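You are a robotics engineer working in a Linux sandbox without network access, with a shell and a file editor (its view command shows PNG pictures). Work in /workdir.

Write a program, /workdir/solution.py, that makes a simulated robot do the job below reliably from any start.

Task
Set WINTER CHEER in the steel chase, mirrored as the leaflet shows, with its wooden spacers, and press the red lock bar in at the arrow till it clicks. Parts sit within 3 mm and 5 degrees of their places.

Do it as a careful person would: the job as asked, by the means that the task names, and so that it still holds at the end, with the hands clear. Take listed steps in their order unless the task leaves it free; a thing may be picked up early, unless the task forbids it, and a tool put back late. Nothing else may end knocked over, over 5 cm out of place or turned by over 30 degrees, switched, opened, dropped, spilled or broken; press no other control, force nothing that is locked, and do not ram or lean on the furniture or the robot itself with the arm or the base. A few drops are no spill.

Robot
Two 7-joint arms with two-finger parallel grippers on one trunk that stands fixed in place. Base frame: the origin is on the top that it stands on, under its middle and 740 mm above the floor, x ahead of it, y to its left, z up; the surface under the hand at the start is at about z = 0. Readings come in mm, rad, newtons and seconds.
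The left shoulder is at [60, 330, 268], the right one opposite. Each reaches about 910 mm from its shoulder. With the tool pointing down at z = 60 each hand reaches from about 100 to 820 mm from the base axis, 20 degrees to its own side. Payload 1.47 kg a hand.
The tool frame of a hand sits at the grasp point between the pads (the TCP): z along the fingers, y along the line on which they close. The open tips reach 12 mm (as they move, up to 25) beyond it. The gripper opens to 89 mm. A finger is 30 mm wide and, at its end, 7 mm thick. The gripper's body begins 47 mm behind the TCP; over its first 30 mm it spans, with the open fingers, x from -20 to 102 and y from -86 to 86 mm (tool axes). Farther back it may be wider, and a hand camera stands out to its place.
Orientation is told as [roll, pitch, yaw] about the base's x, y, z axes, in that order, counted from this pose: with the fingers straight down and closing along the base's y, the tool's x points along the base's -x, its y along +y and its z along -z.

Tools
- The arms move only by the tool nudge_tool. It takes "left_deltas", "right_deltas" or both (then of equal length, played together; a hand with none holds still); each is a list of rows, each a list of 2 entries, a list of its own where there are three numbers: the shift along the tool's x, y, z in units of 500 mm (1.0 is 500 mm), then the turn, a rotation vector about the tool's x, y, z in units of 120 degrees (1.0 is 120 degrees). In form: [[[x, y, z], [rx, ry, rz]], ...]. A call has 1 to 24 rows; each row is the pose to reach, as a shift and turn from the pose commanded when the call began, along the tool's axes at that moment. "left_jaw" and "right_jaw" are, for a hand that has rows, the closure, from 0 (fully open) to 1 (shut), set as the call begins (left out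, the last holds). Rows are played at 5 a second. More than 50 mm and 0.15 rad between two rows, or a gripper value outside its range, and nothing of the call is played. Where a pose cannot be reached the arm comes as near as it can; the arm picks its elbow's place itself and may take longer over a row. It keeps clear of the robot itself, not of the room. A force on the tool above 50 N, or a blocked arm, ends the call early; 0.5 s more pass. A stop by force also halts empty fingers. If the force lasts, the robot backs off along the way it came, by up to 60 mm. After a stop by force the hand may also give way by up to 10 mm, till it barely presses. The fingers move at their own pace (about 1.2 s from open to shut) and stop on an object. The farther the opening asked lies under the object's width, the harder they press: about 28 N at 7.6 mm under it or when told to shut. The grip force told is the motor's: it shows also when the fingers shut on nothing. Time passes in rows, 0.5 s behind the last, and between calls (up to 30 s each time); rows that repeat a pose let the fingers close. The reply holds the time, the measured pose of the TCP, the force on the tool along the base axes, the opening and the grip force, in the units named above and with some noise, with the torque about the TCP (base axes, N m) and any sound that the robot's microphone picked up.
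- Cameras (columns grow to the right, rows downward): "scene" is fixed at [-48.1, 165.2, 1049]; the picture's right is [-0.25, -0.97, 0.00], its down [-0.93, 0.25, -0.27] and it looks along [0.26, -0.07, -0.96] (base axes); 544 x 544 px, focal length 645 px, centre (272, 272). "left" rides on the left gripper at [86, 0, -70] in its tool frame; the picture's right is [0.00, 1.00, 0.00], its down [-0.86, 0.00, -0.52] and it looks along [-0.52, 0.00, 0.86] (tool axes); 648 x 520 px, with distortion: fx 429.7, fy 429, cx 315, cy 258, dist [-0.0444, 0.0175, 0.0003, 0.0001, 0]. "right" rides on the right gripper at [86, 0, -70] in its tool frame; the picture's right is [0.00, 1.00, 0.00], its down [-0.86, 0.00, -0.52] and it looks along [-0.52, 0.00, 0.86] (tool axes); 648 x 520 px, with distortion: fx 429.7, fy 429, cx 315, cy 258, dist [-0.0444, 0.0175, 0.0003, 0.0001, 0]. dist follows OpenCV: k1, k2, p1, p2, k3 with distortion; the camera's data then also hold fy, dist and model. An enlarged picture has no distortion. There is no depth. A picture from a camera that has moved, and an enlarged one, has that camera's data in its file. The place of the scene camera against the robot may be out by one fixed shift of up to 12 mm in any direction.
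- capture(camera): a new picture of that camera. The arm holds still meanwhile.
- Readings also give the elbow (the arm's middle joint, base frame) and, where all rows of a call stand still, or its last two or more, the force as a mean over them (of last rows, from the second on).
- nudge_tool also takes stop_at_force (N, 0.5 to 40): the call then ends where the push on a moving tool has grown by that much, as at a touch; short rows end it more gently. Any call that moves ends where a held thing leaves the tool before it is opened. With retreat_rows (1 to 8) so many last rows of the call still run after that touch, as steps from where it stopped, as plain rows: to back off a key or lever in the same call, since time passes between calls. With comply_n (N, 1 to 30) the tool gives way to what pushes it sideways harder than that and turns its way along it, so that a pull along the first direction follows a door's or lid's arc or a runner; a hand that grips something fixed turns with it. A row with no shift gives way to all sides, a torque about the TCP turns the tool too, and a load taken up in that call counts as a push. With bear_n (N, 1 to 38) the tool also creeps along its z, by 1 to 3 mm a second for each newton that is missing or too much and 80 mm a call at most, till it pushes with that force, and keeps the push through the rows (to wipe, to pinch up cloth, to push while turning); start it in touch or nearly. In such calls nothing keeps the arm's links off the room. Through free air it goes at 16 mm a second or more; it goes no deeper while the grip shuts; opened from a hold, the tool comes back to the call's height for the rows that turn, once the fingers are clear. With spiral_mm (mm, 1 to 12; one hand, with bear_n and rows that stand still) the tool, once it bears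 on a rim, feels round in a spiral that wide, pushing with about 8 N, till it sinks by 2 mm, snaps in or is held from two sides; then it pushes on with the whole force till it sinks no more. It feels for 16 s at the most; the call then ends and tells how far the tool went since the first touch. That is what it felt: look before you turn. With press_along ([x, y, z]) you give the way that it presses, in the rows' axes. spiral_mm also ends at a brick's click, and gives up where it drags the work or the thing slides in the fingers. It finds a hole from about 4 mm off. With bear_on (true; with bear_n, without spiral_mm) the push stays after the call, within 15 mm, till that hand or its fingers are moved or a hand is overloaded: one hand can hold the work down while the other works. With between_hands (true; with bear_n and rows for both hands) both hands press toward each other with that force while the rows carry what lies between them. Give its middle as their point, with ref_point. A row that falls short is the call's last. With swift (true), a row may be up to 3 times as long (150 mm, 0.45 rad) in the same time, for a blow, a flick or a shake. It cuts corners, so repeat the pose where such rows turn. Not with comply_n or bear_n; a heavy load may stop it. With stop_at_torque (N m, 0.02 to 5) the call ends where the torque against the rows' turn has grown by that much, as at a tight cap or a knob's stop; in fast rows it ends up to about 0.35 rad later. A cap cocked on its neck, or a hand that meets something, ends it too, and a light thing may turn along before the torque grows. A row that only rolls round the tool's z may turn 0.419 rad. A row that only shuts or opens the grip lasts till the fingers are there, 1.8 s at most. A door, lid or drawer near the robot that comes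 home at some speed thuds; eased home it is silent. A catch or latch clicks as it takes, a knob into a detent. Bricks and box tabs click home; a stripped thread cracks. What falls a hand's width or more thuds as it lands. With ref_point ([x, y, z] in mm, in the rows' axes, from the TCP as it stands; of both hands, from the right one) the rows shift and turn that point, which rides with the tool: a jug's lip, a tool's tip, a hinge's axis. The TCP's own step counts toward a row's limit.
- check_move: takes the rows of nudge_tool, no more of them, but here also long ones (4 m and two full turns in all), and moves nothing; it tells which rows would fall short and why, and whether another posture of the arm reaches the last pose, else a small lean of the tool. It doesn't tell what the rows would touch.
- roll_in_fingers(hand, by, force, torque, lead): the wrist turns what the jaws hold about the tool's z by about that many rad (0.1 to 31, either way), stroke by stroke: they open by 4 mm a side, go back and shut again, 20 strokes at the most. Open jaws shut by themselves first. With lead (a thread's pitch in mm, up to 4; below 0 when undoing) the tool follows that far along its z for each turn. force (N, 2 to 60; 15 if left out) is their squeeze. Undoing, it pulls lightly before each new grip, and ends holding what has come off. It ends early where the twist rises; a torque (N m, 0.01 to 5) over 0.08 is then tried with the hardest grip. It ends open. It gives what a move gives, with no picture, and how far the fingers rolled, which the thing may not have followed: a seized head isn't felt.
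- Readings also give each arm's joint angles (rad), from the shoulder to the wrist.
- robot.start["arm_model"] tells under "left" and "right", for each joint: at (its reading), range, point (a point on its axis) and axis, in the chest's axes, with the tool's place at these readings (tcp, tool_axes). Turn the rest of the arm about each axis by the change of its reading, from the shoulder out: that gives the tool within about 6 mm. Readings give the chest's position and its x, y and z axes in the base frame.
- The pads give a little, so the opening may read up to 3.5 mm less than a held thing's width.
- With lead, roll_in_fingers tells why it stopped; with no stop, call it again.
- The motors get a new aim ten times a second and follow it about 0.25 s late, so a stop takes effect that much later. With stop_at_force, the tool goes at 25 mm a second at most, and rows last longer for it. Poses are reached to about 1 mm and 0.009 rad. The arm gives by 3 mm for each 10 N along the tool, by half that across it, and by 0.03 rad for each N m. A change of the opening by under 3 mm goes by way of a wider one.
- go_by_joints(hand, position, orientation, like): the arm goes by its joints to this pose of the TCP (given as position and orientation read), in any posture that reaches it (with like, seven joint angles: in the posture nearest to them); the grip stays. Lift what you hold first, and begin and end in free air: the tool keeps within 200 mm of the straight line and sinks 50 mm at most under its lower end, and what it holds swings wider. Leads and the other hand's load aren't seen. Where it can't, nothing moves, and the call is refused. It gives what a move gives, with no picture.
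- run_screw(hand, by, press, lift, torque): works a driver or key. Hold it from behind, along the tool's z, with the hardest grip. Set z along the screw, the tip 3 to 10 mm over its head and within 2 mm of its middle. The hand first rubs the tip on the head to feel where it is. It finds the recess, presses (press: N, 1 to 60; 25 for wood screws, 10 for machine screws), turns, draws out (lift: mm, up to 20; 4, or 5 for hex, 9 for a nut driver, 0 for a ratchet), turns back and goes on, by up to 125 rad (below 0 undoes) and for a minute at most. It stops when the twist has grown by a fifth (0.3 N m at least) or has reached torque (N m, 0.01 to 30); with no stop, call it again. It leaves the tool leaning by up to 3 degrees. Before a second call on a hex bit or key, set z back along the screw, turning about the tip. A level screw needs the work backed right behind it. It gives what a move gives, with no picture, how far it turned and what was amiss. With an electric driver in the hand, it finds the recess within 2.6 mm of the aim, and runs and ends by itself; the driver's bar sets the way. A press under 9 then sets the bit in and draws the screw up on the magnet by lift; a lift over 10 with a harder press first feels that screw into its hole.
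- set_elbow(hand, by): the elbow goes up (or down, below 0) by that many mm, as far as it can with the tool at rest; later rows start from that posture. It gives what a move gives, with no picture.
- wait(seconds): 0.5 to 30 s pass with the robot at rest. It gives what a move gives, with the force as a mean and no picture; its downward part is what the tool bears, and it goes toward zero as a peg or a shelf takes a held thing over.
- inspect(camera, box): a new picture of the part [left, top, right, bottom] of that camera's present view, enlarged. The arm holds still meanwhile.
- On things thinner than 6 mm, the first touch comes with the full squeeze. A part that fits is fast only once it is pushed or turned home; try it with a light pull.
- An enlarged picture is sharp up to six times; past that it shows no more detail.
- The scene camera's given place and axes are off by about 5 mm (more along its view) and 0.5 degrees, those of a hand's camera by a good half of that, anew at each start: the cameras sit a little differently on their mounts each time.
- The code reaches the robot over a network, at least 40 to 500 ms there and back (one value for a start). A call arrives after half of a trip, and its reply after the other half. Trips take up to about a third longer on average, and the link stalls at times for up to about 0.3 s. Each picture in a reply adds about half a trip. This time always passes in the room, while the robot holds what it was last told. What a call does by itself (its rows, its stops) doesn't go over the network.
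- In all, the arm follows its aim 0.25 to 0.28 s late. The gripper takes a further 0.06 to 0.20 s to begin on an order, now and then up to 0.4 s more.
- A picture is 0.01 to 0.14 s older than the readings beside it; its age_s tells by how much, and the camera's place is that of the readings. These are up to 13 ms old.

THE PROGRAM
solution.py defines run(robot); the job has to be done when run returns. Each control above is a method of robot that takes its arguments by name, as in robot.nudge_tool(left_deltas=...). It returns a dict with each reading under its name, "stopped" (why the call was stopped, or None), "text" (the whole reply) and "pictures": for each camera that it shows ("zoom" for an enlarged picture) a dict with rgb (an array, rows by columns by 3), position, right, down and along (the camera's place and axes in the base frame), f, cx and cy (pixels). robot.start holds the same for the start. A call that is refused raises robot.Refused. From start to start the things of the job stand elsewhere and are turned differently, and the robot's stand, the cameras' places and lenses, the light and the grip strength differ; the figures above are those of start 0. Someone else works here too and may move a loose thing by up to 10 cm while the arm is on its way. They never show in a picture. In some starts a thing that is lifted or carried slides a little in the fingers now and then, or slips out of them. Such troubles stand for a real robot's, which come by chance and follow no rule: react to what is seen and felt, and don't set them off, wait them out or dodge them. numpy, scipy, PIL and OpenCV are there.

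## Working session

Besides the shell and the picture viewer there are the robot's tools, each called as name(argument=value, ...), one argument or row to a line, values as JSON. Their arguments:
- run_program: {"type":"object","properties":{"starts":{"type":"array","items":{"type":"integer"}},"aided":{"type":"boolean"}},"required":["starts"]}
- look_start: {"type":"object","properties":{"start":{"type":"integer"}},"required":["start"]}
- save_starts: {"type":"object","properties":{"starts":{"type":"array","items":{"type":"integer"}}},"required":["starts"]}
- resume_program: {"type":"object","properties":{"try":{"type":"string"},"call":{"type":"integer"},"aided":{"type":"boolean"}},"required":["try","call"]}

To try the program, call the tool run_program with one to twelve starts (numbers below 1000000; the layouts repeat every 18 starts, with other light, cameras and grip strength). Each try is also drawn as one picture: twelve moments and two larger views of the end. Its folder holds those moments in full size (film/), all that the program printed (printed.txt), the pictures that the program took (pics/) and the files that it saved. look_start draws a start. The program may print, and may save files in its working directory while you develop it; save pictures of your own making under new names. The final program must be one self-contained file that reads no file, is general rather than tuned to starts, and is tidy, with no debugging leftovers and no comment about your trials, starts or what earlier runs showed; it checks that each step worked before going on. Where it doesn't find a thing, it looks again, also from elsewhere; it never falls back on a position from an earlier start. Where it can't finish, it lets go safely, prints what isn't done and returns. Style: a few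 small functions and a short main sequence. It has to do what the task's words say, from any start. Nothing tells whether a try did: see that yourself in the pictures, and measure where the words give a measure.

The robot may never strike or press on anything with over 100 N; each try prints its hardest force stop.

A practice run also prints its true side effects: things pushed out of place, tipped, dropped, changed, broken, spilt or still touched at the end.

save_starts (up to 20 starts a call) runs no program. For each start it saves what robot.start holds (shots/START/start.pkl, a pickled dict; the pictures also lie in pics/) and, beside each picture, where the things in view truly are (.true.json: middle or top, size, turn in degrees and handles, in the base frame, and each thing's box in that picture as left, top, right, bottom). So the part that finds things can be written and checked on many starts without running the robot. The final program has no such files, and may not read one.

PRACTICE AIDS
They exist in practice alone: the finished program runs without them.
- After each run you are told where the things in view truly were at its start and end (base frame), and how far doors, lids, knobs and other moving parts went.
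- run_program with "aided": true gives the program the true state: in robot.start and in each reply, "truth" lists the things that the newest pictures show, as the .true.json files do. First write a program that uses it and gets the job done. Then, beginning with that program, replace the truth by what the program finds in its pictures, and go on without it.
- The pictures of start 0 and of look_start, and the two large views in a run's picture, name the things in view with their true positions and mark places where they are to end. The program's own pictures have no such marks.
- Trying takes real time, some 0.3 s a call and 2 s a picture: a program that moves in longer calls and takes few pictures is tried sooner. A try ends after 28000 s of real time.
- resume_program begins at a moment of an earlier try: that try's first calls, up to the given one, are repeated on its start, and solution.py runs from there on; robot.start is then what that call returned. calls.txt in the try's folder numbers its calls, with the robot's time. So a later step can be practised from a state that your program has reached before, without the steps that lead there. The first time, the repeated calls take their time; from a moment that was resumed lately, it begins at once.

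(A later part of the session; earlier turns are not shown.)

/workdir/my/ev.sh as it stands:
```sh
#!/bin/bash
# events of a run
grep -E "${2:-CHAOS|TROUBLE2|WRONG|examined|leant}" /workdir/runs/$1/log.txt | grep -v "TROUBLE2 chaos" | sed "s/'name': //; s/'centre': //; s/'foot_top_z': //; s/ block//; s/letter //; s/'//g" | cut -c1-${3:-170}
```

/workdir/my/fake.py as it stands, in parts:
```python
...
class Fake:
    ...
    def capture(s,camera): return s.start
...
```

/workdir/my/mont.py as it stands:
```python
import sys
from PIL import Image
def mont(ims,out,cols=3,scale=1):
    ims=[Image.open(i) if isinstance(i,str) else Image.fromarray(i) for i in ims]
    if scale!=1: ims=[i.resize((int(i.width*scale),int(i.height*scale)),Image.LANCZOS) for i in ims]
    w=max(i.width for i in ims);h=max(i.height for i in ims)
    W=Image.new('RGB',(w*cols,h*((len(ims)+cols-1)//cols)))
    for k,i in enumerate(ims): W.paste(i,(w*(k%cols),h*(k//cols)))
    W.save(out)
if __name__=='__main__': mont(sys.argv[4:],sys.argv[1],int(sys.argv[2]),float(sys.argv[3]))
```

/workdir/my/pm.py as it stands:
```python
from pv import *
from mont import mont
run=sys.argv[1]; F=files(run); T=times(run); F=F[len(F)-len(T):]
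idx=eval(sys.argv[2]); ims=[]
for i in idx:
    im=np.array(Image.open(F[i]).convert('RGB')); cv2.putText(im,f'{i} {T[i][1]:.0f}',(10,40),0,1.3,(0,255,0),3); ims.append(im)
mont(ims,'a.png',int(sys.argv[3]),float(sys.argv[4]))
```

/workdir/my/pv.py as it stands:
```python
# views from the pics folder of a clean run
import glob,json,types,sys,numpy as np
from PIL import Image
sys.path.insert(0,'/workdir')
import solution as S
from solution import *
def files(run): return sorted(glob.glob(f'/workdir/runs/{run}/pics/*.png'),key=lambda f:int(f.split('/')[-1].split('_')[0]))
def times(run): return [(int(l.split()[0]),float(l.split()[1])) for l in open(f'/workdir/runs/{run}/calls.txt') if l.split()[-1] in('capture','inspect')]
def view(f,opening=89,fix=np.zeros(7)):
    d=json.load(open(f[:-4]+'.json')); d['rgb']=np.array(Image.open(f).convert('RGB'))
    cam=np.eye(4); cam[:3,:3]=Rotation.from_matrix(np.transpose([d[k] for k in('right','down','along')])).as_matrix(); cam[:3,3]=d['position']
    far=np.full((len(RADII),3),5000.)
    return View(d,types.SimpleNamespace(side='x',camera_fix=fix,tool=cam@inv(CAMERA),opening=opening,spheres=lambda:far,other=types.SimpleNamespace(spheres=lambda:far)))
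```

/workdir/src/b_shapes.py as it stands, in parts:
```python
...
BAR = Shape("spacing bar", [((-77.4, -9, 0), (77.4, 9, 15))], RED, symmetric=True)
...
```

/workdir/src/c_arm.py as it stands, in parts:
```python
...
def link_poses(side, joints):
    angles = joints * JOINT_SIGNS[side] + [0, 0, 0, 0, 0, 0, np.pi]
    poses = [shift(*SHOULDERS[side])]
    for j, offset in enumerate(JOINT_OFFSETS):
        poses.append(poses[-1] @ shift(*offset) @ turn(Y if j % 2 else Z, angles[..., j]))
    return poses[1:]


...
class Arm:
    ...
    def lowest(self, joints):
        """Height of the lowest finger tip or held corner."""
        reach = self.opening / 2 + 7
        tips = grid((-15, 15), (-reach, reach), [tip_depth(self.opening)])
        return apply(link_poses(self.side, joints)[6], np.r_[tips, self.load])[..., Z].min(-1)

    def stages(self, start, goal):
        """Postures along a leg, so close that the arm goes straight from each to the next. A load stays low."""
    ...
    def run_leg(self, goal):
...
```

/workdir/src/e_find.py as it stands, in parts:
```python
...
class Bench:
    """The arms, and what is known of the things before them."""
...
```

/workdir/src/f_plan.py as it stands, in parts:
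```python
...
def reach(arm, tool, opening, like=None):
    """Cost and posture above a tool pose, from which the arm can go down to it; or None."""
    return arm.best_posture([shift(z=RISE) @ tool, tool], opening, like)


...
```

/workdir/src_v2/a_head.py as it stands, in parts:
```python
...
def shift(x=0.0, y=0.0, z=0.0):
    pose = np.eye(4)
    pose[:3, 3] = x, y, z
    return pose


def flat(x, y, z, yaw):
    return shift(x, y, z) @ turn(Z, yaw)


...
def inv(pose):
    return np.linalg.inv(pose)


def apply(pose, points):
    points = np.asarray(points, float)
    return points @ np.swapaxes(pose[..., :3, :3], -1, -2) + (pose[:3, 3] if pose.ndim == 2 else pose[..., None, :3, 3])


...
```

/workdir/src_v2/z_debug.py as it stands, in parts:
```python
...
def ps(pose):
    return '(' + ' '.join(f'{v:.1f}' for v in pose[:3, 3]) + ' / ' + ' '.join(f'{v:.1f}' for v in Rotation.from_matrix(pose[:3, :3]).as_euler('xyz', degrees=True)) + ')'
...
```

```bash
cd /workdir; my/ev.sh 030_start143 "SLIDE|TROUBLE2|calibrated|WRONG" 170; grep -A16 SLIDE runs/030_start143/log.txt | cut -c1-220; grep -n "chase chase" runs/030_start143/log.txt | head -5 | cut -c1-170; cat runs/027_start143/printed.txt
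```

```text
350 calibrated left 6 [ 1.75 -1.48  1.38  2.41 -1.62  0.39  0.44] 0.93 H(274.4 156.0 0.0 / 0.0 0.0 139.1) 0.00 0.00; 
365 calibrated right 6 [-1.17 -3.02  1.03 -3.31 -4.46  0.19  0.79] 0.93 F(376.8 -118.6 0.0 / 0.0 0.0 -88.7) 0.00 0.00; 
400 SLIDE left (200.8 -16.5 0.4 / 0.1 -0.1 -69.3) (230.8 -16.5 0.4 / 0.1 -0.1 -69.3) (0.0 59.3 35.2 / 180.0 0.0 -0.0)
448 TROUBLE2 the W is not seen in the fingers
778 TROUBLE2 go_by_joints was refused for the right arm: it found no way there; nothing moved
400 SLIDE left (200.8 -16.5 0.4 / 0.1 -0.1 -69.3) (230.8 -16.5 0.4 / 0.1 -0.1 -69.3) (0.0 59.3 35.2 / 180.0 0.0 -0.0)
402 nudge left 782.0 [0. 0. 0.] -> (446.9 295.3 621.7 / -174.2 -12.3 -1.2) err [ 0.23 -0.   -0.17] F [ 0.7  0.1 -0.4] w 31.4 0.1 
403 leg right 784.2 (452.1 -94.0 389.5 / -172.8 -12.6 84.6) off 0.07 err [ 0.7  -0.39  0.34] w 88.7 
403 leg right 786.4 (446.9 -294.6 622.0 / 174.2 -12.4 1.4) off 0.02 err [0.23 0.7  0.13] w 88.7 
404 leg left 788.5 (499.4 76.4 346.9 / -179.1 -4.3 -35.4) off 0.01 err [ 0.67 -0.09  0.38] w 31.4 
405 leg left 790.6 (256.6 5.3 77.4 / -179.8 0.0 -69.1) off 0.06 err [ 0.36  0.8  -0.26] w 31.4 
406 nudge left 794.3 [-0.07  0.04 42.  ] -> (257.1 4.6 35.7 / -179.9 0.0 -69.1) err [0.86 0.1  0.04] F [-0.1  0.7  0.3] w 31.4 0.1 
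407 nudge left 796.4 [0. 0. 0.] -> (256.1 4.4 35.9 / 180.0 -0.1 -69.2) err [-0.14 -0.1   0.24] F [-2.6 -0.2  0.4] w 14.7 27.5 
408 nudge left 797.9 [ 0.01 -0.   -3.5 ] -> (255.8 4.4 36.9 / -179.8 -0.4 -69.2) err [-0.44 -0.1  -2.26] F [-0.9 -0.9 -5.9] w 14.7 28.0 
410 nudge left 800.9 [ 10.58 -28.07   0.05] -> (282.5 4.6 36.8 / 179.6 0.3 -70.3) err [0. 0. 0.] F [-9.6  2.  -1.8] w 14.7 27.8 
411 nudge left 802.0 [ 0.02 -0.02  3.5 ] -> (282.6 4.6 36.8 / 179.7 0.3 -70.2) err [0. 0. 0.] F [-9.8  4.8  5.3] w 14.7 27.7 
412 nudge left 804.7 [0. 0. 0.] -> (282.6 4.6 36.7 / 179.7 0.3 -70.2) err [ 0.   0.  -0.1] F [0.4 0.2 0.6] w 21.9 0.1 
412 nudge left 806.2 [ -0.   0. -20.] -> (286.6 3.9 55.4 / 180.0 -0.3 -69.5) err [0. 0. 0.] F [ 0.   0.3 -0.3] w 21.9 0.0 
413 nudge left 807.2 [  0.06   0.   -11.76] -> (286.8 3.9 66.4 / 180.0 -0.3 -69.5) err [ 0.2  -0.   -0.76] F [ 0.3  0.1 -0.3] w 21.9 0.0 
413 leg left 809.0 (213.9 18.0 147.0 / -179.9 -17.1 -69.2) off 0.01 err [-0.15 -0.39  0.3 ] w 21.9 
414 nudge left 811.2 [0. 0. 0.] -> (214.4 18.3 146.9 / 180.0 -17.0 -69.2) err [ 0.35 -0.09  0.2 ] F [ 0.8 -0.1 -0.4] w 88.9 0.0 
415 view 80
285:368 chase chase(200.8 -15.9 0.5 / 0.3 -0.2 -69.3) 0.89 0.87; change (1.9 -1.6 -3.6 / -0.0 0.0 0.0) 
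328:398 chase chase(200.8 -16.5 0.4 / 0.1 -0.1 -69.3) 0.96 0.90; change (0.5 -0.2 -0.1 / -0.2 0.1 -0.0) 
347:415 chase chase(226.5 -14.5 0.1 / 0.2 0.1 -70.4) 0.95 0.90; change (-1.9 0.0 -0.3 / 0.2 0.2 -1.1) 
379:438 chase chase(226.2 -14.7 0.3 / -0.0 0.1 -70.4) 0.96 0.92; change (0.0 -0.3 0.2 / -0.2 0.1 0.0) 
414:457 chase chase(226.4 -14.6 0.2 / 0.1 -0.1 -70.4) 0.96 0.91; change (0.0 0.2 -0.1 / 0.1 -0.2 -0.1) 
Not done: the spacer cannot be gripped where it lies. Still to be set and locked: spacer, lock bar.
```

View /workdir/runs/030_start143/film.png

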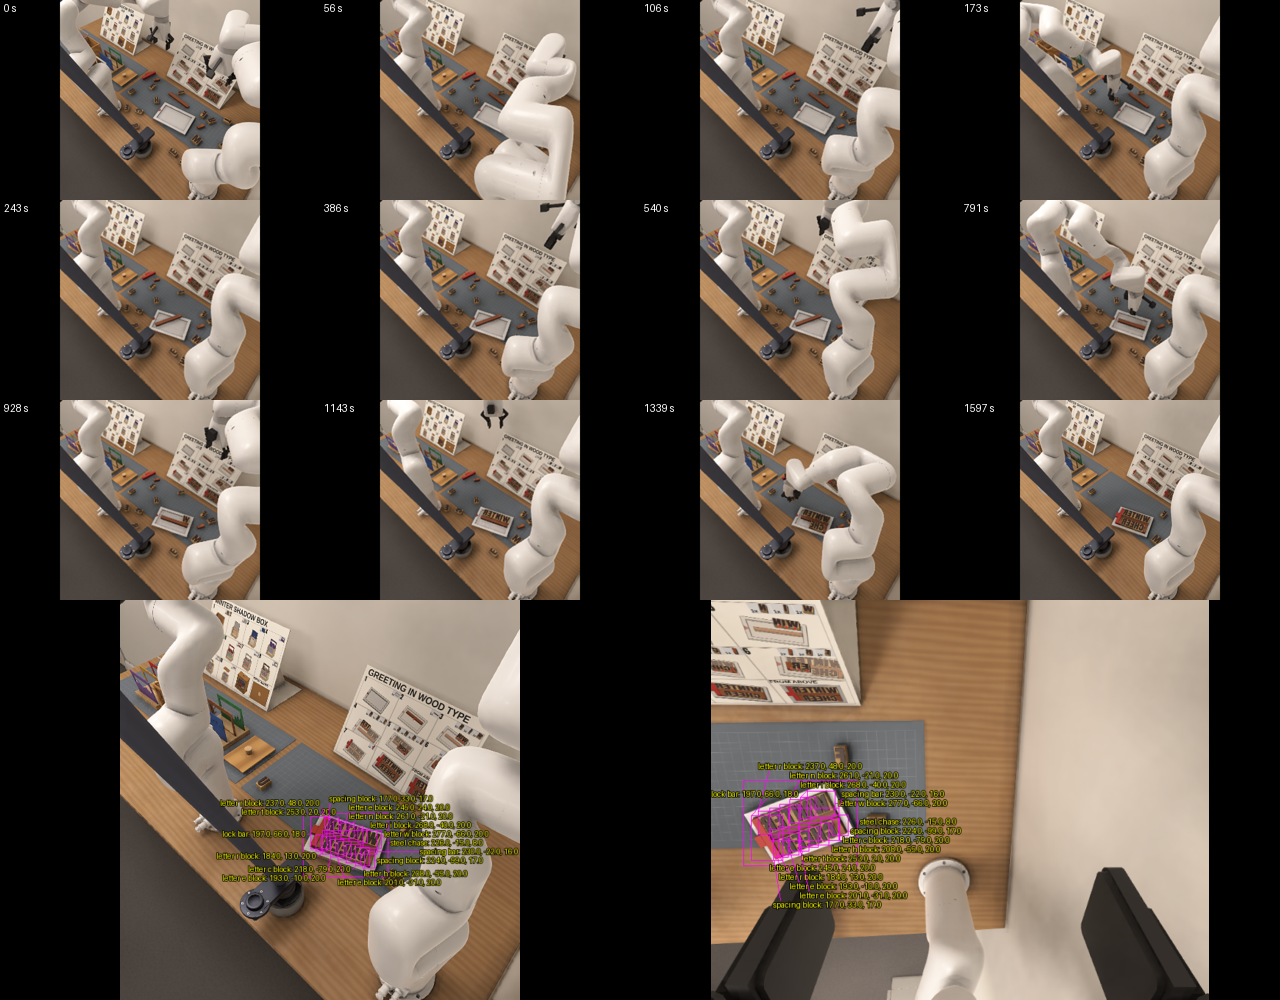

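```bash
cd /workdir/my; python3 - <<'EOF'
from pv import *
run='027_start143'; F=files(run); T=times(run); F=F[len(F)-len(T):]
for i,(f,t) in enumerate(zip(F,T)):
    if 205<t<260: print(i,t,f[-25:])
EOF
```

```text
Traceback (most recent call last):
  File "<stdin>", line 4, in <module>
TypeError: '<' not supported between instances of 'int' and 'tuple'
```

```bash
cd /workdir/my; cat pv.py; python3 - <<'EOF'
from pv import *
run='027_start143'; F=files(run); T=times(run); F=F[len(F)-len(T):]
for i,(f,t) in enumerate(zip(F,T)):
    if 90<float(t[0])<130: print(i,t,f[-25:])
EOF
```

```text
# views from the pics folder of a clean run
import glob,json,types,sys,numpy as np
from PIL import Image
sys.path.insert(0,'/workdir')
import solution as S
from solution import *
def files(run): return sorted(glob.glob(f'/workdir/runs/{run}/pics/*.png'),key=lambda f:int(f.split('/')[-1].split('_')[0]))
def times(run): return [(int(l.split()[0]),float(l.split()[1])) for l in open(f'/workdir/runs/{run}/calls.txt') if l.split()[-1] in('capture','inspect')]
def view(f,opening=89,fix=np.zeros(7)):
    d=json.load(open(f[:-4]+'.json')); d['rgb']=np.array(Image.open(f).convert('RGB'))
    cam=np.eye(4); cam[:3,:3]=Rotation.from_matrix(np.transpose([d[k] for k in('right','down','along')])).as_matrix(); cam[:3,3]=d['position']
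    far=np.full((len(RADII),3),5000.)
    return View(d,types.SimpleNamespace(side='x',camera_fix=fix,tool=cam@inv(CAMERA),opening=opening,spheres=lambda:far,other=types.SimpleNamespace(spheres=lambda:far)))
40 (92, 208.1) tart143/pics/117_zoom.png
41 (95, 212.0) art143/pics/120_right.png
42 (99, 219.4) art143/pics/125_right.png
43 (101, 221.9) art143/pics/127_right.png
44 (106, 230.1) art143/pics/133_right.png
45 (115, 248.3) tart143/pics/143_left.png
46 (118, 253.8) tart143/pics/146_left.png
47 (121, 257.9) tart143/pics/150_left.png
48 (127, 269.9) art143/pics/156_right.png
```

```bash
cd /workdir/my; python3 pm.py 027_start143 "range(41,47)" 3 0.7; grep -n -m12 -E "PLAN|leg right" ../runs/029_start143/log.txt | head -1; awk '/PLAN spacing bar/{f=1} f&&n<24{print; n++}' ../runs/029_start143/log.txt | cut -c1-200
```

```text
1:1 leg right 4.2 (447.0 -294.9 622.7 / 174.2 -12.2 1.3) off 0.03 err [0.33 0.4  0.83] w 88.9 
167 PLAN spacing bar(366.2 53.6 0.2 / 7.1 -1.4 86.7) 0.75 0.85; left (0.0 -0.0 30.3 / 180.0 0.0 -0.0) 0.84 direct
168 nudge left 214.4 [0. 0. 0.] -> (446.6 295.4 621.6 / -174.4 -12.4 -1.5) err [-0.07  0.1  -0.27] F [-1.  -0.1 -0.2] w 33.6 0.0 
169 leg right 217.0 (394.9 -49.8 513.8 / -162.0 -3.8 -9.9) off 0.0 err [ 0.31  0.14 -0.38] w 88.9 
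170 leg right 219.3 (446.5 -296.0 630.9 / 174.5 -12.1 1.3) off 0.07 err [-0.17 -0.7   1.03] w 88.9 
170 leg right 220.8 (446.7 -295.1 621.4 / 174.2 -12.3 1.3) off 0.03 err [ 0.03  0.2  -0.47] w 88.9 
171 leg left 223.2 (538.2 136.8 351.7 / 179.7 -3.9 41.8) off 0.05 err [-0.09  0.48  0.03] w 33.6 
172 leg left 225.5 (369.3 53.1 72.1 / -172.9 -1.2 86.6) off 0.01 err [-0.56  0.4  -0.13] w 33.6 
173 view 46
173 confirm spacing bar(368.5 59.0 0.0 / 0.0 -0.5 86.9) 0.97 0.95; 
174 nudge left 227.9 [ 5.23  1.3  24.08] -> (367.8 59.0 47.1 / -179.8 -0.6 86.8) err [-0.73  0.4  -1.2 ] F [-0.4 -0.2 -0.3] w 33.6 0.1 
175 view 47
175 confirm spacing bar(369.0 59.1 0.0 / 0.0 -0.4 87.0) 0.97 1.00; 
175 nudge left 229.9 [0.23 0.48 3.03] -> (367.7 58.7 44.4 / -179.8 -0.6 86.8) err [-1.33 -0.13 -0.88] F [-0.5 -0.3  0.5] w 33.6 0.0 
176 nudge left 231.8 [ 0.  0. 15.] -> (368.0 58.2 29.7 / -179.8 -0.6 86.8) err [-1.02 -0.73 -0.58] F [-0.4 -0.1  0.8] w 33.6 0.0 
177 nudge left 234.0 [0. 0. 0.] -> (368.1 58.2 29.8 / -179.8 -0.6 86.8) err [-0.92 -0.73 -0.48] F [0.9 0.1 0.2] w 18.1 26.5 
178 nudge left 235.8 [  0.27  -0.02 -42.  ] -> (368.4 59.2 73.8 / -179.8 -0.5 86.8) err [-0.62  0.27  1.52] F [ 0.2 -0.8  0.3] w 18.1 25.9 
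179 view 48
179 in hand spacing bar(368.2 59.8 43.4 / 0.2 -0.2 86.7) 0.94 0.96; change (-0.4 1.1 -0.6 / 0.3 0.1 -0.4)
181 leg left 240.4 (250.5 -9.7 73.0 / 179.7 -0.5 -79.4) off 0.2 err [ 0.05 -0.08  0.18] w 18.1 
182 view 49
182 in hand spacing bar(250.5 -10.1 42.7 / -0.4 0.2 -79.4) 0.90 0.86; change (-0.1 -0.1 0.1 / -0.4 0.4 0.0)
182 chase near chase(249.8 -5.2 0.2 / 0.1 -0.1 -79.4) 0.97 0.99; (0.1 -0.4 -0.2 / -0.0 0.0 0.1)
184 nudge left 243.4 [-0.32  0.12 23.08] -> (250.9 -10.1 48.1 / -179.6 -0.7 -79.4) err [ 0.6  -0.57 -1.63] F [-0.4  0.2 -0.5] w 18.1 26.2 
185 nudge left 245.1 [-0.12  0.04 10.  ] -> (251.1 -9.1 39.1 / -179.6 -0.7 -79.4) err [ 0.77  0.45 -0.63] F [ 0.4 -0.5 -1.2] w 18.1 26.0 
```

View /workdir/my/a.png

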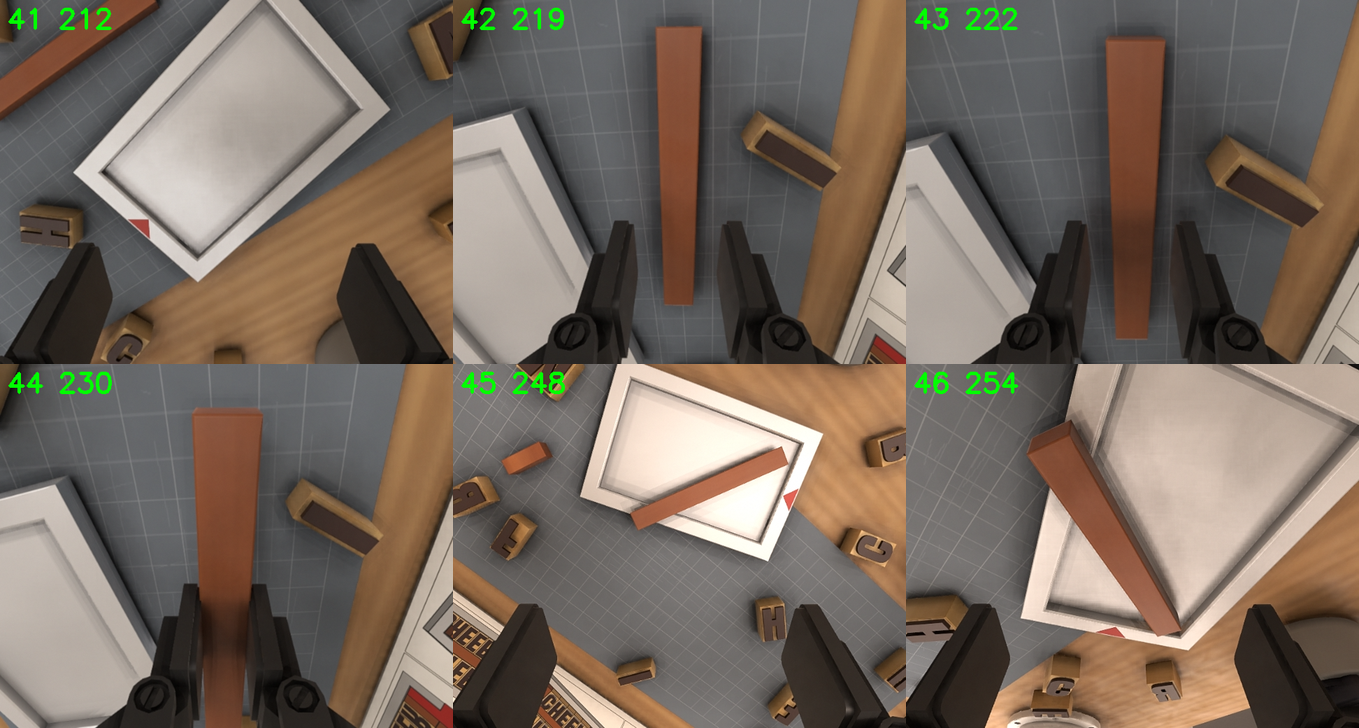

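```bash
cd /workdir/runs; grep -E "found|confirm W" 030_start143/log.txt | head -30 | cut -c1-120; echo; grep -E "found W|confirm W|gone" 029_start143/log.txt | cut -c1-120; ls 027_start143/pics | sed -n 255,290p; ls 027_start143; for d in 02[3-6]_start* 029*; do [ -f $d/log.txt ] && echo $d $(grep "not where it was" $d/log.txt | grep TROUBLE2 | sed 's/TROUBLE2 the //; s/ is not where it was.*//' | tr '\n' ';'); done
```

```text
150 found spacer(307.8 -154.8 0.1 / -0.8 0.3 63.7) 0.81 0.68; 
155 found T(428.1 -242.8 2.1 / -0.0 0.2 -175.9) 0.99 1.00; 
160 found R(370.8 -175.8 0.8 / -1.7 -0.3 62.2) 0.94 0.87; 
165 found F(376.8 -118.6 0.1 / 1.4 -0.9 -88.7) 0.98 0.84; 
168 found chase(201.6 -13.5 4.1 / 0.4 -0.2 -69.4) 0.91 0.90; 
173 found W(87.0 -201.6 -0.8 / -0.5 0.3 10.3) 0.98 0.93; 
178 found M(221.8 -176.6 1.1 / -0.2 0.4 -92.9) 0.97 0.88; 
183 found E(88.6 -130.5 -1.1 / 0.5 0.0 -178.6) 0.98 0.94; 
187 found R(62.5 123.2 -2.5 / 2.1 -1.1 -120.7) 0.95 0.87; 
192 found C(149.6 179.7 -1.2 / 0.5 -2.0 19.7) 0.96 0.86; 
199 found lock bar(401.8 346.3 0.6 / 4.2 2.0 -100.9) 0.97 0.78; 
201 found spacer(404.9 270.1 0.1 / -1.1 -0.8 57.1) 0.86 1.00; 
204 found E(338.8 247.5 1.7 / 0.1 0.5 96.1) 0.99 0.96; 
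207 found E(113.2 242.2 -1.4 / 0.2 -0.4 -49.6) 0.98 0.93; 
210 found U(220.8 316.6 0.5 / 1.9 -0.6 -92.6) 0.97 1.00; 
216 found H(274.4 156.0 0.9 / 0.3 -0.3 139.1) 0.98 0.96; 
219 found I(423.6 83.2 1.2 / 0.2 0.0 57.1) 0.98 0.95; 
226 found N(287.0 -296.6 -1.0 / -0.8 -3.8 66.3) 0.97 0.90; 
375 found spacing bar(213.9 3.4 10.2 / -3.1 5.3 153.3) 0.92 0.99; 
419 confirm W(87.0 -203.4 -1.7 / -0.3 0.0 10.1) 0.95 0.92; 
421 confirm W(86.7 -203.6 -1.9 / 0.1 0.0 10.1) 0.95 0.92; 
441 confirm W(372.5 -2.4 0.1 / 0.0 -0.2 -0.2) 0.94 0.91; 
443 confirm W(372.2 -2.2 0.2 / -0.0 -0.1 -0.3) 0.93 0.91; 
454 found W(371.0 -1.8 -0.3 / -0.0 -0.3 -0.4) 0.97 0.95; 
460 confirm W(370.9 -1.6 0.1 / 0.1 -0.2 -0.4) 0.95 0.93; 
462 confirm W(370.0 -1.7 0.5 / 0.0 0.1 -0.4) 0.93 0.86; 
770 TROUBLE go_by_joints was refused for the right arm: it found no way there; nothing moved
778 TROUBLE2 go_by_joints was refused for the right arm: it found no way there; nothing moved

68 found W(87.2 -201.1 -0.7 / -0.3 0.4 10.3) 0.97 0.93; 
195 confirm W(86.6 -204.3 -1.8 / -0.1 -0.1 10.2) 0.94 0.95; 
207 found W(-6.0 -172.0 -3.1 / -1.0 0.3 7.8) 0.96 0.93; 
214 confirm W(-6.2 -172.3 -2.0 / 0.1 -0.2 7.3) 0.95 0.90; 
216 confirm W(-5.7 -172.5 -2.1 / 0.0 -0.3 7.5) 0.95 0.87; 
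485_left.json
485_left.png
491_left.json
491_left.png
496_left.json
496_left.png
503_right.json
503_right.png
505_right.json
505_right.png
510_right.json
510_right.png
514_right.json
514_right.png
516_right.json
516_right.png
522_right.json
522_right.png
529_left.json
529_left.png
531_left.json
531_left.png
536_left.json
536_left.png
538_left.json
538_left.png
544_left.json
544_left.png
549_left.json
549_left.png
556_right.json
556_right.png
558_right.json
558_right.png
563_right.json
563_right.png
calls.txt
film
film.png
pics
printed.txt
solution.py
023_start100 723 lock bar;
023_start101
023_start102 420 spacer;
023_start103 579 R;
023_start104
023_start105
023_start106
023_start107
023_start108
024_start109
024_start110
024_start111 559 C;
024_start112 458 E;
024_start113
024_start114
024_start115 708 E;
024_start116
024_start117
024_start118
024_start119 808 lock bar;
024_start121
025_start118
025_start122
025_start123 362 I;
025_start124 568 spacer;
025_start125
025_start126
025_start127
025_start128 421 N;
025_start129 422 I;
025_start130
026_start131
026_start132
026_start133
026_start134 632 I;
026_start135 392 I;
026_start136 836 E;
026_start137 604 N;
026_start138
026_start139 648 H;
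026_start140 466 spacing bar;
026_start141
026_start142 663 E;
029_start143 198 W;
029_start148
029_start155 363 R;
029_start156 428 C;
```

```bash
cd /workdir; cat > solution.py <<'EOF'
def show(r):
    t = r.get('truth'); t = t['things'] if isinstance(t, dict) else t
    for x in t or []:
        if 'chase' in x['name'] or 'spacing bar' in x['name']: print('   ', x['name'], x['centre'], x['yaw'], x.get('tilt'))
def run(robot):
    r = robot.start
    print(r['clock'], r['stopped'], r['right_position'], r['right_orientation'], r['right_ft_force'], r['right_width'])
    print([l for l in r['text'].split('\n') if not l.startswith(('left', 'right', 'chest'))])
    show(r)
    r = robot.capture(camera='right'); print(r['clock']); show(r)
EOF
```

```text
(no output)
```

resume_program(
  try="027_start143",
  call=107,
  aided=true,
)

```text
start 143: the program crashed; ended at 235 s after 1 calls; force stops 0; side effects: none; picture: runs/031_start143/film.png
truly, at the start (base frame, mm): steel chase middle [250.0, -5.0, 8.0], turned -79.0 degrees; letter w block middle [87.0, -204.0, 10.0], turned 10.0 degrees; letter i block middle [422.0, 81.0, 12.0], turned 57.0 degrees; letter n block middle [290.0, -300.0, 11.0], turned 66.0 degrees; letter t block middle [429.0, -240.0, 12.0], turned -176.0 degrees; letter e block middle [340.0, 250.0, 12.0], turned 96.0 degrees; letter r block middle [372.0, -173.0, 12.0], turned 62.0 degrees; spacing block middle [405.0, 272.0, 9.0], turned -123.0 degrees; letter c block middle [148.0, 175.0, 10.0], turned 19.0 degrees; letter h block middle [273.0, 153.0, 12.0], turned 139.0 degrees; letter e block middle [115.0, 244.0, 10.0], turned -50.0 degrees; letter e block middle [88.0, -133.0, 10.0], turned -179.0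 degrees; letter r block middle [62.0, 119.0, 10.0], turned -120.0 degrees; spacing block middle [304.0, -150.0, 9.0], turned 64.0 degrees; spacing bar middle [369.0, 59.0, 8.0], turned 87.0 degrees; lock bar middle [402.0, 348.0, 10.0], turned -101.0 degrees
truly, at the end (base frame, mm): steel chase middle [201.0, -16.0, 8.0], turned -69.0 degrees; letter w block middle [87.0, -204.0, 10.0], turned 10.0 degrees; letter i block middle [422.0, 81.0, 12.0], turned 57.0 degrees; letter e block middle [340.0, 250.0, 12.0], turned 96.0 degrees; letter r block middle [372.0, -173.0, 12.0], turned 62.0 degrees; spacing block middle [405.0, 272.0, 9.0], turned -123.0 degrees; letter c block middle [148.0, 175.0, 10.0], turned 19.0 degrees; letter h block middle [273.0, 153.0, 12.0], turned 139.0 degrees; letter e block middle [115.0, 244.0, 10.0], turned -50.0 degrees; letter e block middle [88.0, -133.0, 10.0], turned -179.0 degrees; letter r block middle [62.0, 119.0, 10.0], turned -120.0 degrees; spacing block middle [304.0, -150.0, 9.0], turned 64.0 degrees; spacing bar middle [212.0, 4.0, 21.0], turned -26.0 degrees; lock bar middle [402.0, 348.0, 10.0], turned -101.0 degrees; letter f block middle [378.0, -117.0, 12.0], turned -89.0 degrees; letter m block middle [221.0, -179.0, 12.0], turned -93.0 degrees
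234.3 stopped (right hand): the held thing left the tool; the commanded pose is now the measured one [257.1, -4.7, 73.4] [0.014, 0.008, 1.937] [-0.6, 0.8, 0.6] 7.6
['clock: 234.3', 'stopped (right hand): the held thing left the tool; the commanded pose is now the measured one']
    steel chase [201.0, -16.0, 8.0] -69.0 0
    spacing bar [212.0, 4.0, 21.0] -26.0 5
Traceback (most recent call last):
  File "solution.py", line 10, in run
    r = robot.capture(camera='right'); print(r['clock']); show(r)
                                             ~^^^^^^^^^
KeyError: 'clock'
```

```bash
cd /workdir/src; cat mk.sh strip.sh; ./mk.sh; cat >> ../solution.py <<'EOF'

def show(r):
    t = r.get('truth'); t = t['things'] if isinstance(t, dict) else t
    for x in t or []:
        if 'chase' in x['name'] or 'spacing bar' in x['name']: print('   ', x['name'], x['centre'], x['yaw'], x.get('tilt'))
def run(robot):
    bench = Bench(robot); arm = bench.arms[1]
    bench.room.leaflet = shift(520); bench.room.wall = shift(y=-600)
    print(ps(arm.tool), arm.joints); show(robot.start)
    hold = inv(arm.tool) @ flat(369, 59, 43, np.radians(87))
    arm.load = apply(hold, BAR.corners)
    goal = reach(arm, flat(250.3, -10, 8, np.radians(-79)) @ inv(hold), 26, like=arm.joints)[1]
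    print(goal)
    st = arm.stages(arm.joints, goal); print(st)
    way = np.linspace(arm.joints, goal, 11)
    for j in way: print(ps(link_poses('right', j)[6]), arm.lowest(j))
    for j in way[1:]:
        try: arm.run_leg(j)
        except Trouble as t: print(t)
        print(ps(arm.tool), arm.force, arm.opening); show(arm.reply)
EOF
```

```text
#!/bin/bash
cd /workdir/src; ./build.sh [a-w]_*.py z_debug.py; cd ..; python3 -c "import solution"
#!/bin/bash
cd /workdir/src; cat [a-w]_*.py | grep -v '#DEBUG$' > /workdir/solution.py; cd ..; python3 -c "import solution"; wc -l solution.py
```

resume_program(
  try="027_start143",
  call=106,
  aided=true,
)

```text
start 143: the program ran to its end; ended at 244 s after 10 calls; force stops 0; side effects: wt bar is still touched; picture: runs/032_start143/film.png
truly, at the start (base frame, mm): steel chase middle [250.0, -5.0, 8.0], turned -79.0 degrees; letter w block middle [87.0, -204.0, 10.0], turned 10.0 degrees; letter i block middle [422.0, 81.0, 12.0], turned 57.0 degrees; letter n block middle [290.0, -300.0, 11.0], turned 66.0 degrees; letter t block middle [429.0, -240.0, 12.0], turned -176.0 degrees; letter e block middle [340.0, 250.0, 12.0], turned 96.0 degrees; letter r block middle [372.0, -173.0, 12.0], turned 62.0 degrees; spacing block middle [405.0, 272.0, 9.0], turned -123.0 degrees; letter c block middle [148.0, 175.0, 10.0], turned 19.0 degrees; letter h block middle [273.0, 153.0, 12.0], turned 139.0 degrees; letter e block middle [115.0, 244.0, 10.0], turned -50.0 degrees; letter e block middle [88.0, -133.0, 10.0], turned -179.0 degrees; letter r block middle [62.0, 119.0, 10.0], turned -120.0 degrees; spacing block middle [304.0, -150.0, 9.0], turned 64.0 degrees; spacing bar middle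 [369.0, 59.0, 8.0], turned 87.0 degrees; lock bar middle [402.0, 348.0, 10.0], turned -101.0 degrees
truly, at the end (base frame, mm): steel chase middle [250.0, -5.0, 8.0], turned -79.0 degrees; letter w block middle [87.0, -204.0, 10.0], turned 10.0 degrees; letter i block middle [422.0, 81.0, 12.0], turned 57.0 degrees; letter e block middle [340.0, 250.0, 12.0], turned 96.0 degrees; letter r block middle [372.0, -173.0, 12.0], turned 62.0 degrees; spacing block middle [405.0, 272.0, 9.0], turned -123.0 degrees; letter c block middle [148.0, 175.0, 10.0], turned 19.0 degrees; letter h block middle [273.0, 153.0, 12.0], turned 139.0 degrees; letter e block middle [115.0, 244.0, 10.0], turned -50.0 degrees; letter e block middle [88.0, -133.0, 10.0], turned -179.0 degrees; letter r block middle [62.0, 119.0, 10.0], turned -120.0 degrees; spacing block middle [304.0, -150.0, 9.0], turned 64.0 degrees; spacing bar middle [251.0, -10.0, 52.0], turned -79.0 degrees; lock bar middle [402.0, 348.0, 10.0], turned -101.0 degrees; letter f block middle [378.0, -117.0, 12.0], turned -89.0 degrees; letter m block middle [221.0, -179.0, 12.0], turned -93.0 degrees
(368.6 59.6 73.5 / -179.9 -0.4 86.9) [ 0.58  0.33  0.33  2.13 -0.15  0.7  -0.51]
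    steel chase [250.0, -5.0, 8.0] -79.0 0
    spacing bar [369.0, 59.0, 51.0] 87.0 0
[ 0.7  -0.06  0.34  2.58  0.02  0.62  2.4 ]
[[ 0.58  0.33  0.33  2.13 -0.15  0.7  -0.51]
 [ 0.7  -0.06  0.34  2.58  0.02  0.62  2.4 ]]
(368.4 59.5 73.6 / -179.9 -0.4 86.9) 43.107790731714076
(355.0 54.9 76.0 / -179.8 -0.3 70.5) 45.34676813661025
(341.9 49.8 78.0 / -179.7 -0.2 54.0) 47.1208397187156
(329.1 44.1 79.6 / -179.7 0.0 37.5) 48.52010811973827
(316.7 37.8 80.8 / -179.8 0.1 21.0) 49.60373088360839
(304.7 30.9 81.7 / -179.9 0.2 4.4) 50.41089844820529
(293.0 23.6 82.2 / 180.0 0.2 -12.3) 50.920715850360764
(281.8 15.7 82.3 / 179.9 0.0 -28.9) 51.17284583369941
(271.0 7.4 82.1 / 179.9 -0.1 -45.6) 51.14000628527459
(260.7 -1.3 81.5 / 179.9 -0.3 -62.3) 50.770878116008305
(250.8 -10.5 80.5 / -179.9 -0.4 -79.1) 49.9999999999991
(355.0 55.4 76.1 / -179.9 -0.5 70.3) [-1.4  0.5 -0.5] 17.9
    steel chase [250.0, -5.0, 8.0] -79.0 0
    spacing bar [355.0, 55.0, 54.0] 70.0 0
(342.1 49.7 77.7 / -179.8 -0.1 54.3) [ 0.5  0.4 -0.9] 17.9
    steel chase [250.0, -5.0, 8.0] -79.0 0
    spacing bar [341.0, 49.0, 56.0] 54.0 0
(329.4 44.1 79.2 / -179.7 -0.1 37.8) [ 0.6 -0.7 -0.6] 17.9
    steel chase [250.0, -5.0, 8.0] -79.0 0
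    spacing bar [329.0, 44.0, 57.0] 38.0 0
(316.6 37.5 80.4 / -179.7 -0.1 21.1) [ 1.2  0.  -0.8] 17.9
    steel chase [250.0, -5.0, 8.0] -79.0 0
    spacing bar [316.0, 37.0, 58.0] 21.0 0
(304.5 31.3 81.2 / -179.7 0.1 4.5) [ 0.8  0.5 -1.1] 17.9
    steel chase [250.0, -5.0, 8.0] -79.0 0
    spacing bar [304.0, 31.0, 59.0] 5.0 1
(293.1 23.9 81.9 / 180.0 0.4 -12.1) [ 0.   0.2 -1.2] 17.9
    steel chase [250.0, -5.0, 8.0] -79.0 0
    spacing bar [292.0, 24.0, 54.0] -12.0 2
(282.4 16.0 82.2 / 179.9 -0.1 -28.9) [-0.5 -0.1 -0.2] 17.9
    steel chase [250.0, -5.0, 8.0] -79.0 0
    spacing bar [281.0, 16.0, 54.0] -29.0 2
(271.4 8.0 81.7 / 179.9 -0.1 -45.5) [ 0.7  1.  -0.2] 17.9
    steel chase [250.0, -5.0, 8.0] -79.0 0
    spacing bar [270.0, 9.0, 53.0] -46.0 2
(260.7 -1.2 81.4 / 180.0 -0.1 -62.5) [ 0.1  0.5 -1. ] 17.9
    steel chase [250.0, -5.0, 8.0] -79.0 0
    spacing bar [260.0, -1.0, 53.0] -63.0 2
(251.2 -10.2 80.1 / -179.9 -0.4 -79.1) [ 1.   0.7 -0.3] 17.9
    steel chase [250.0, -5.0, 8.0] -79.0 0
    spacing bar [251.0, -9.0, 52.0] -79.0 2
```

```bash
cd /workdir; src/strip.sh; awk 'length>120' solution.py; grep -n -E "DEBUG|pickle| log\(" solution.py; python3 -m pyflakes solution.py 2>&1 | head
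```

```text
1804 solution.py
python3.13: No module named pyflakes
```

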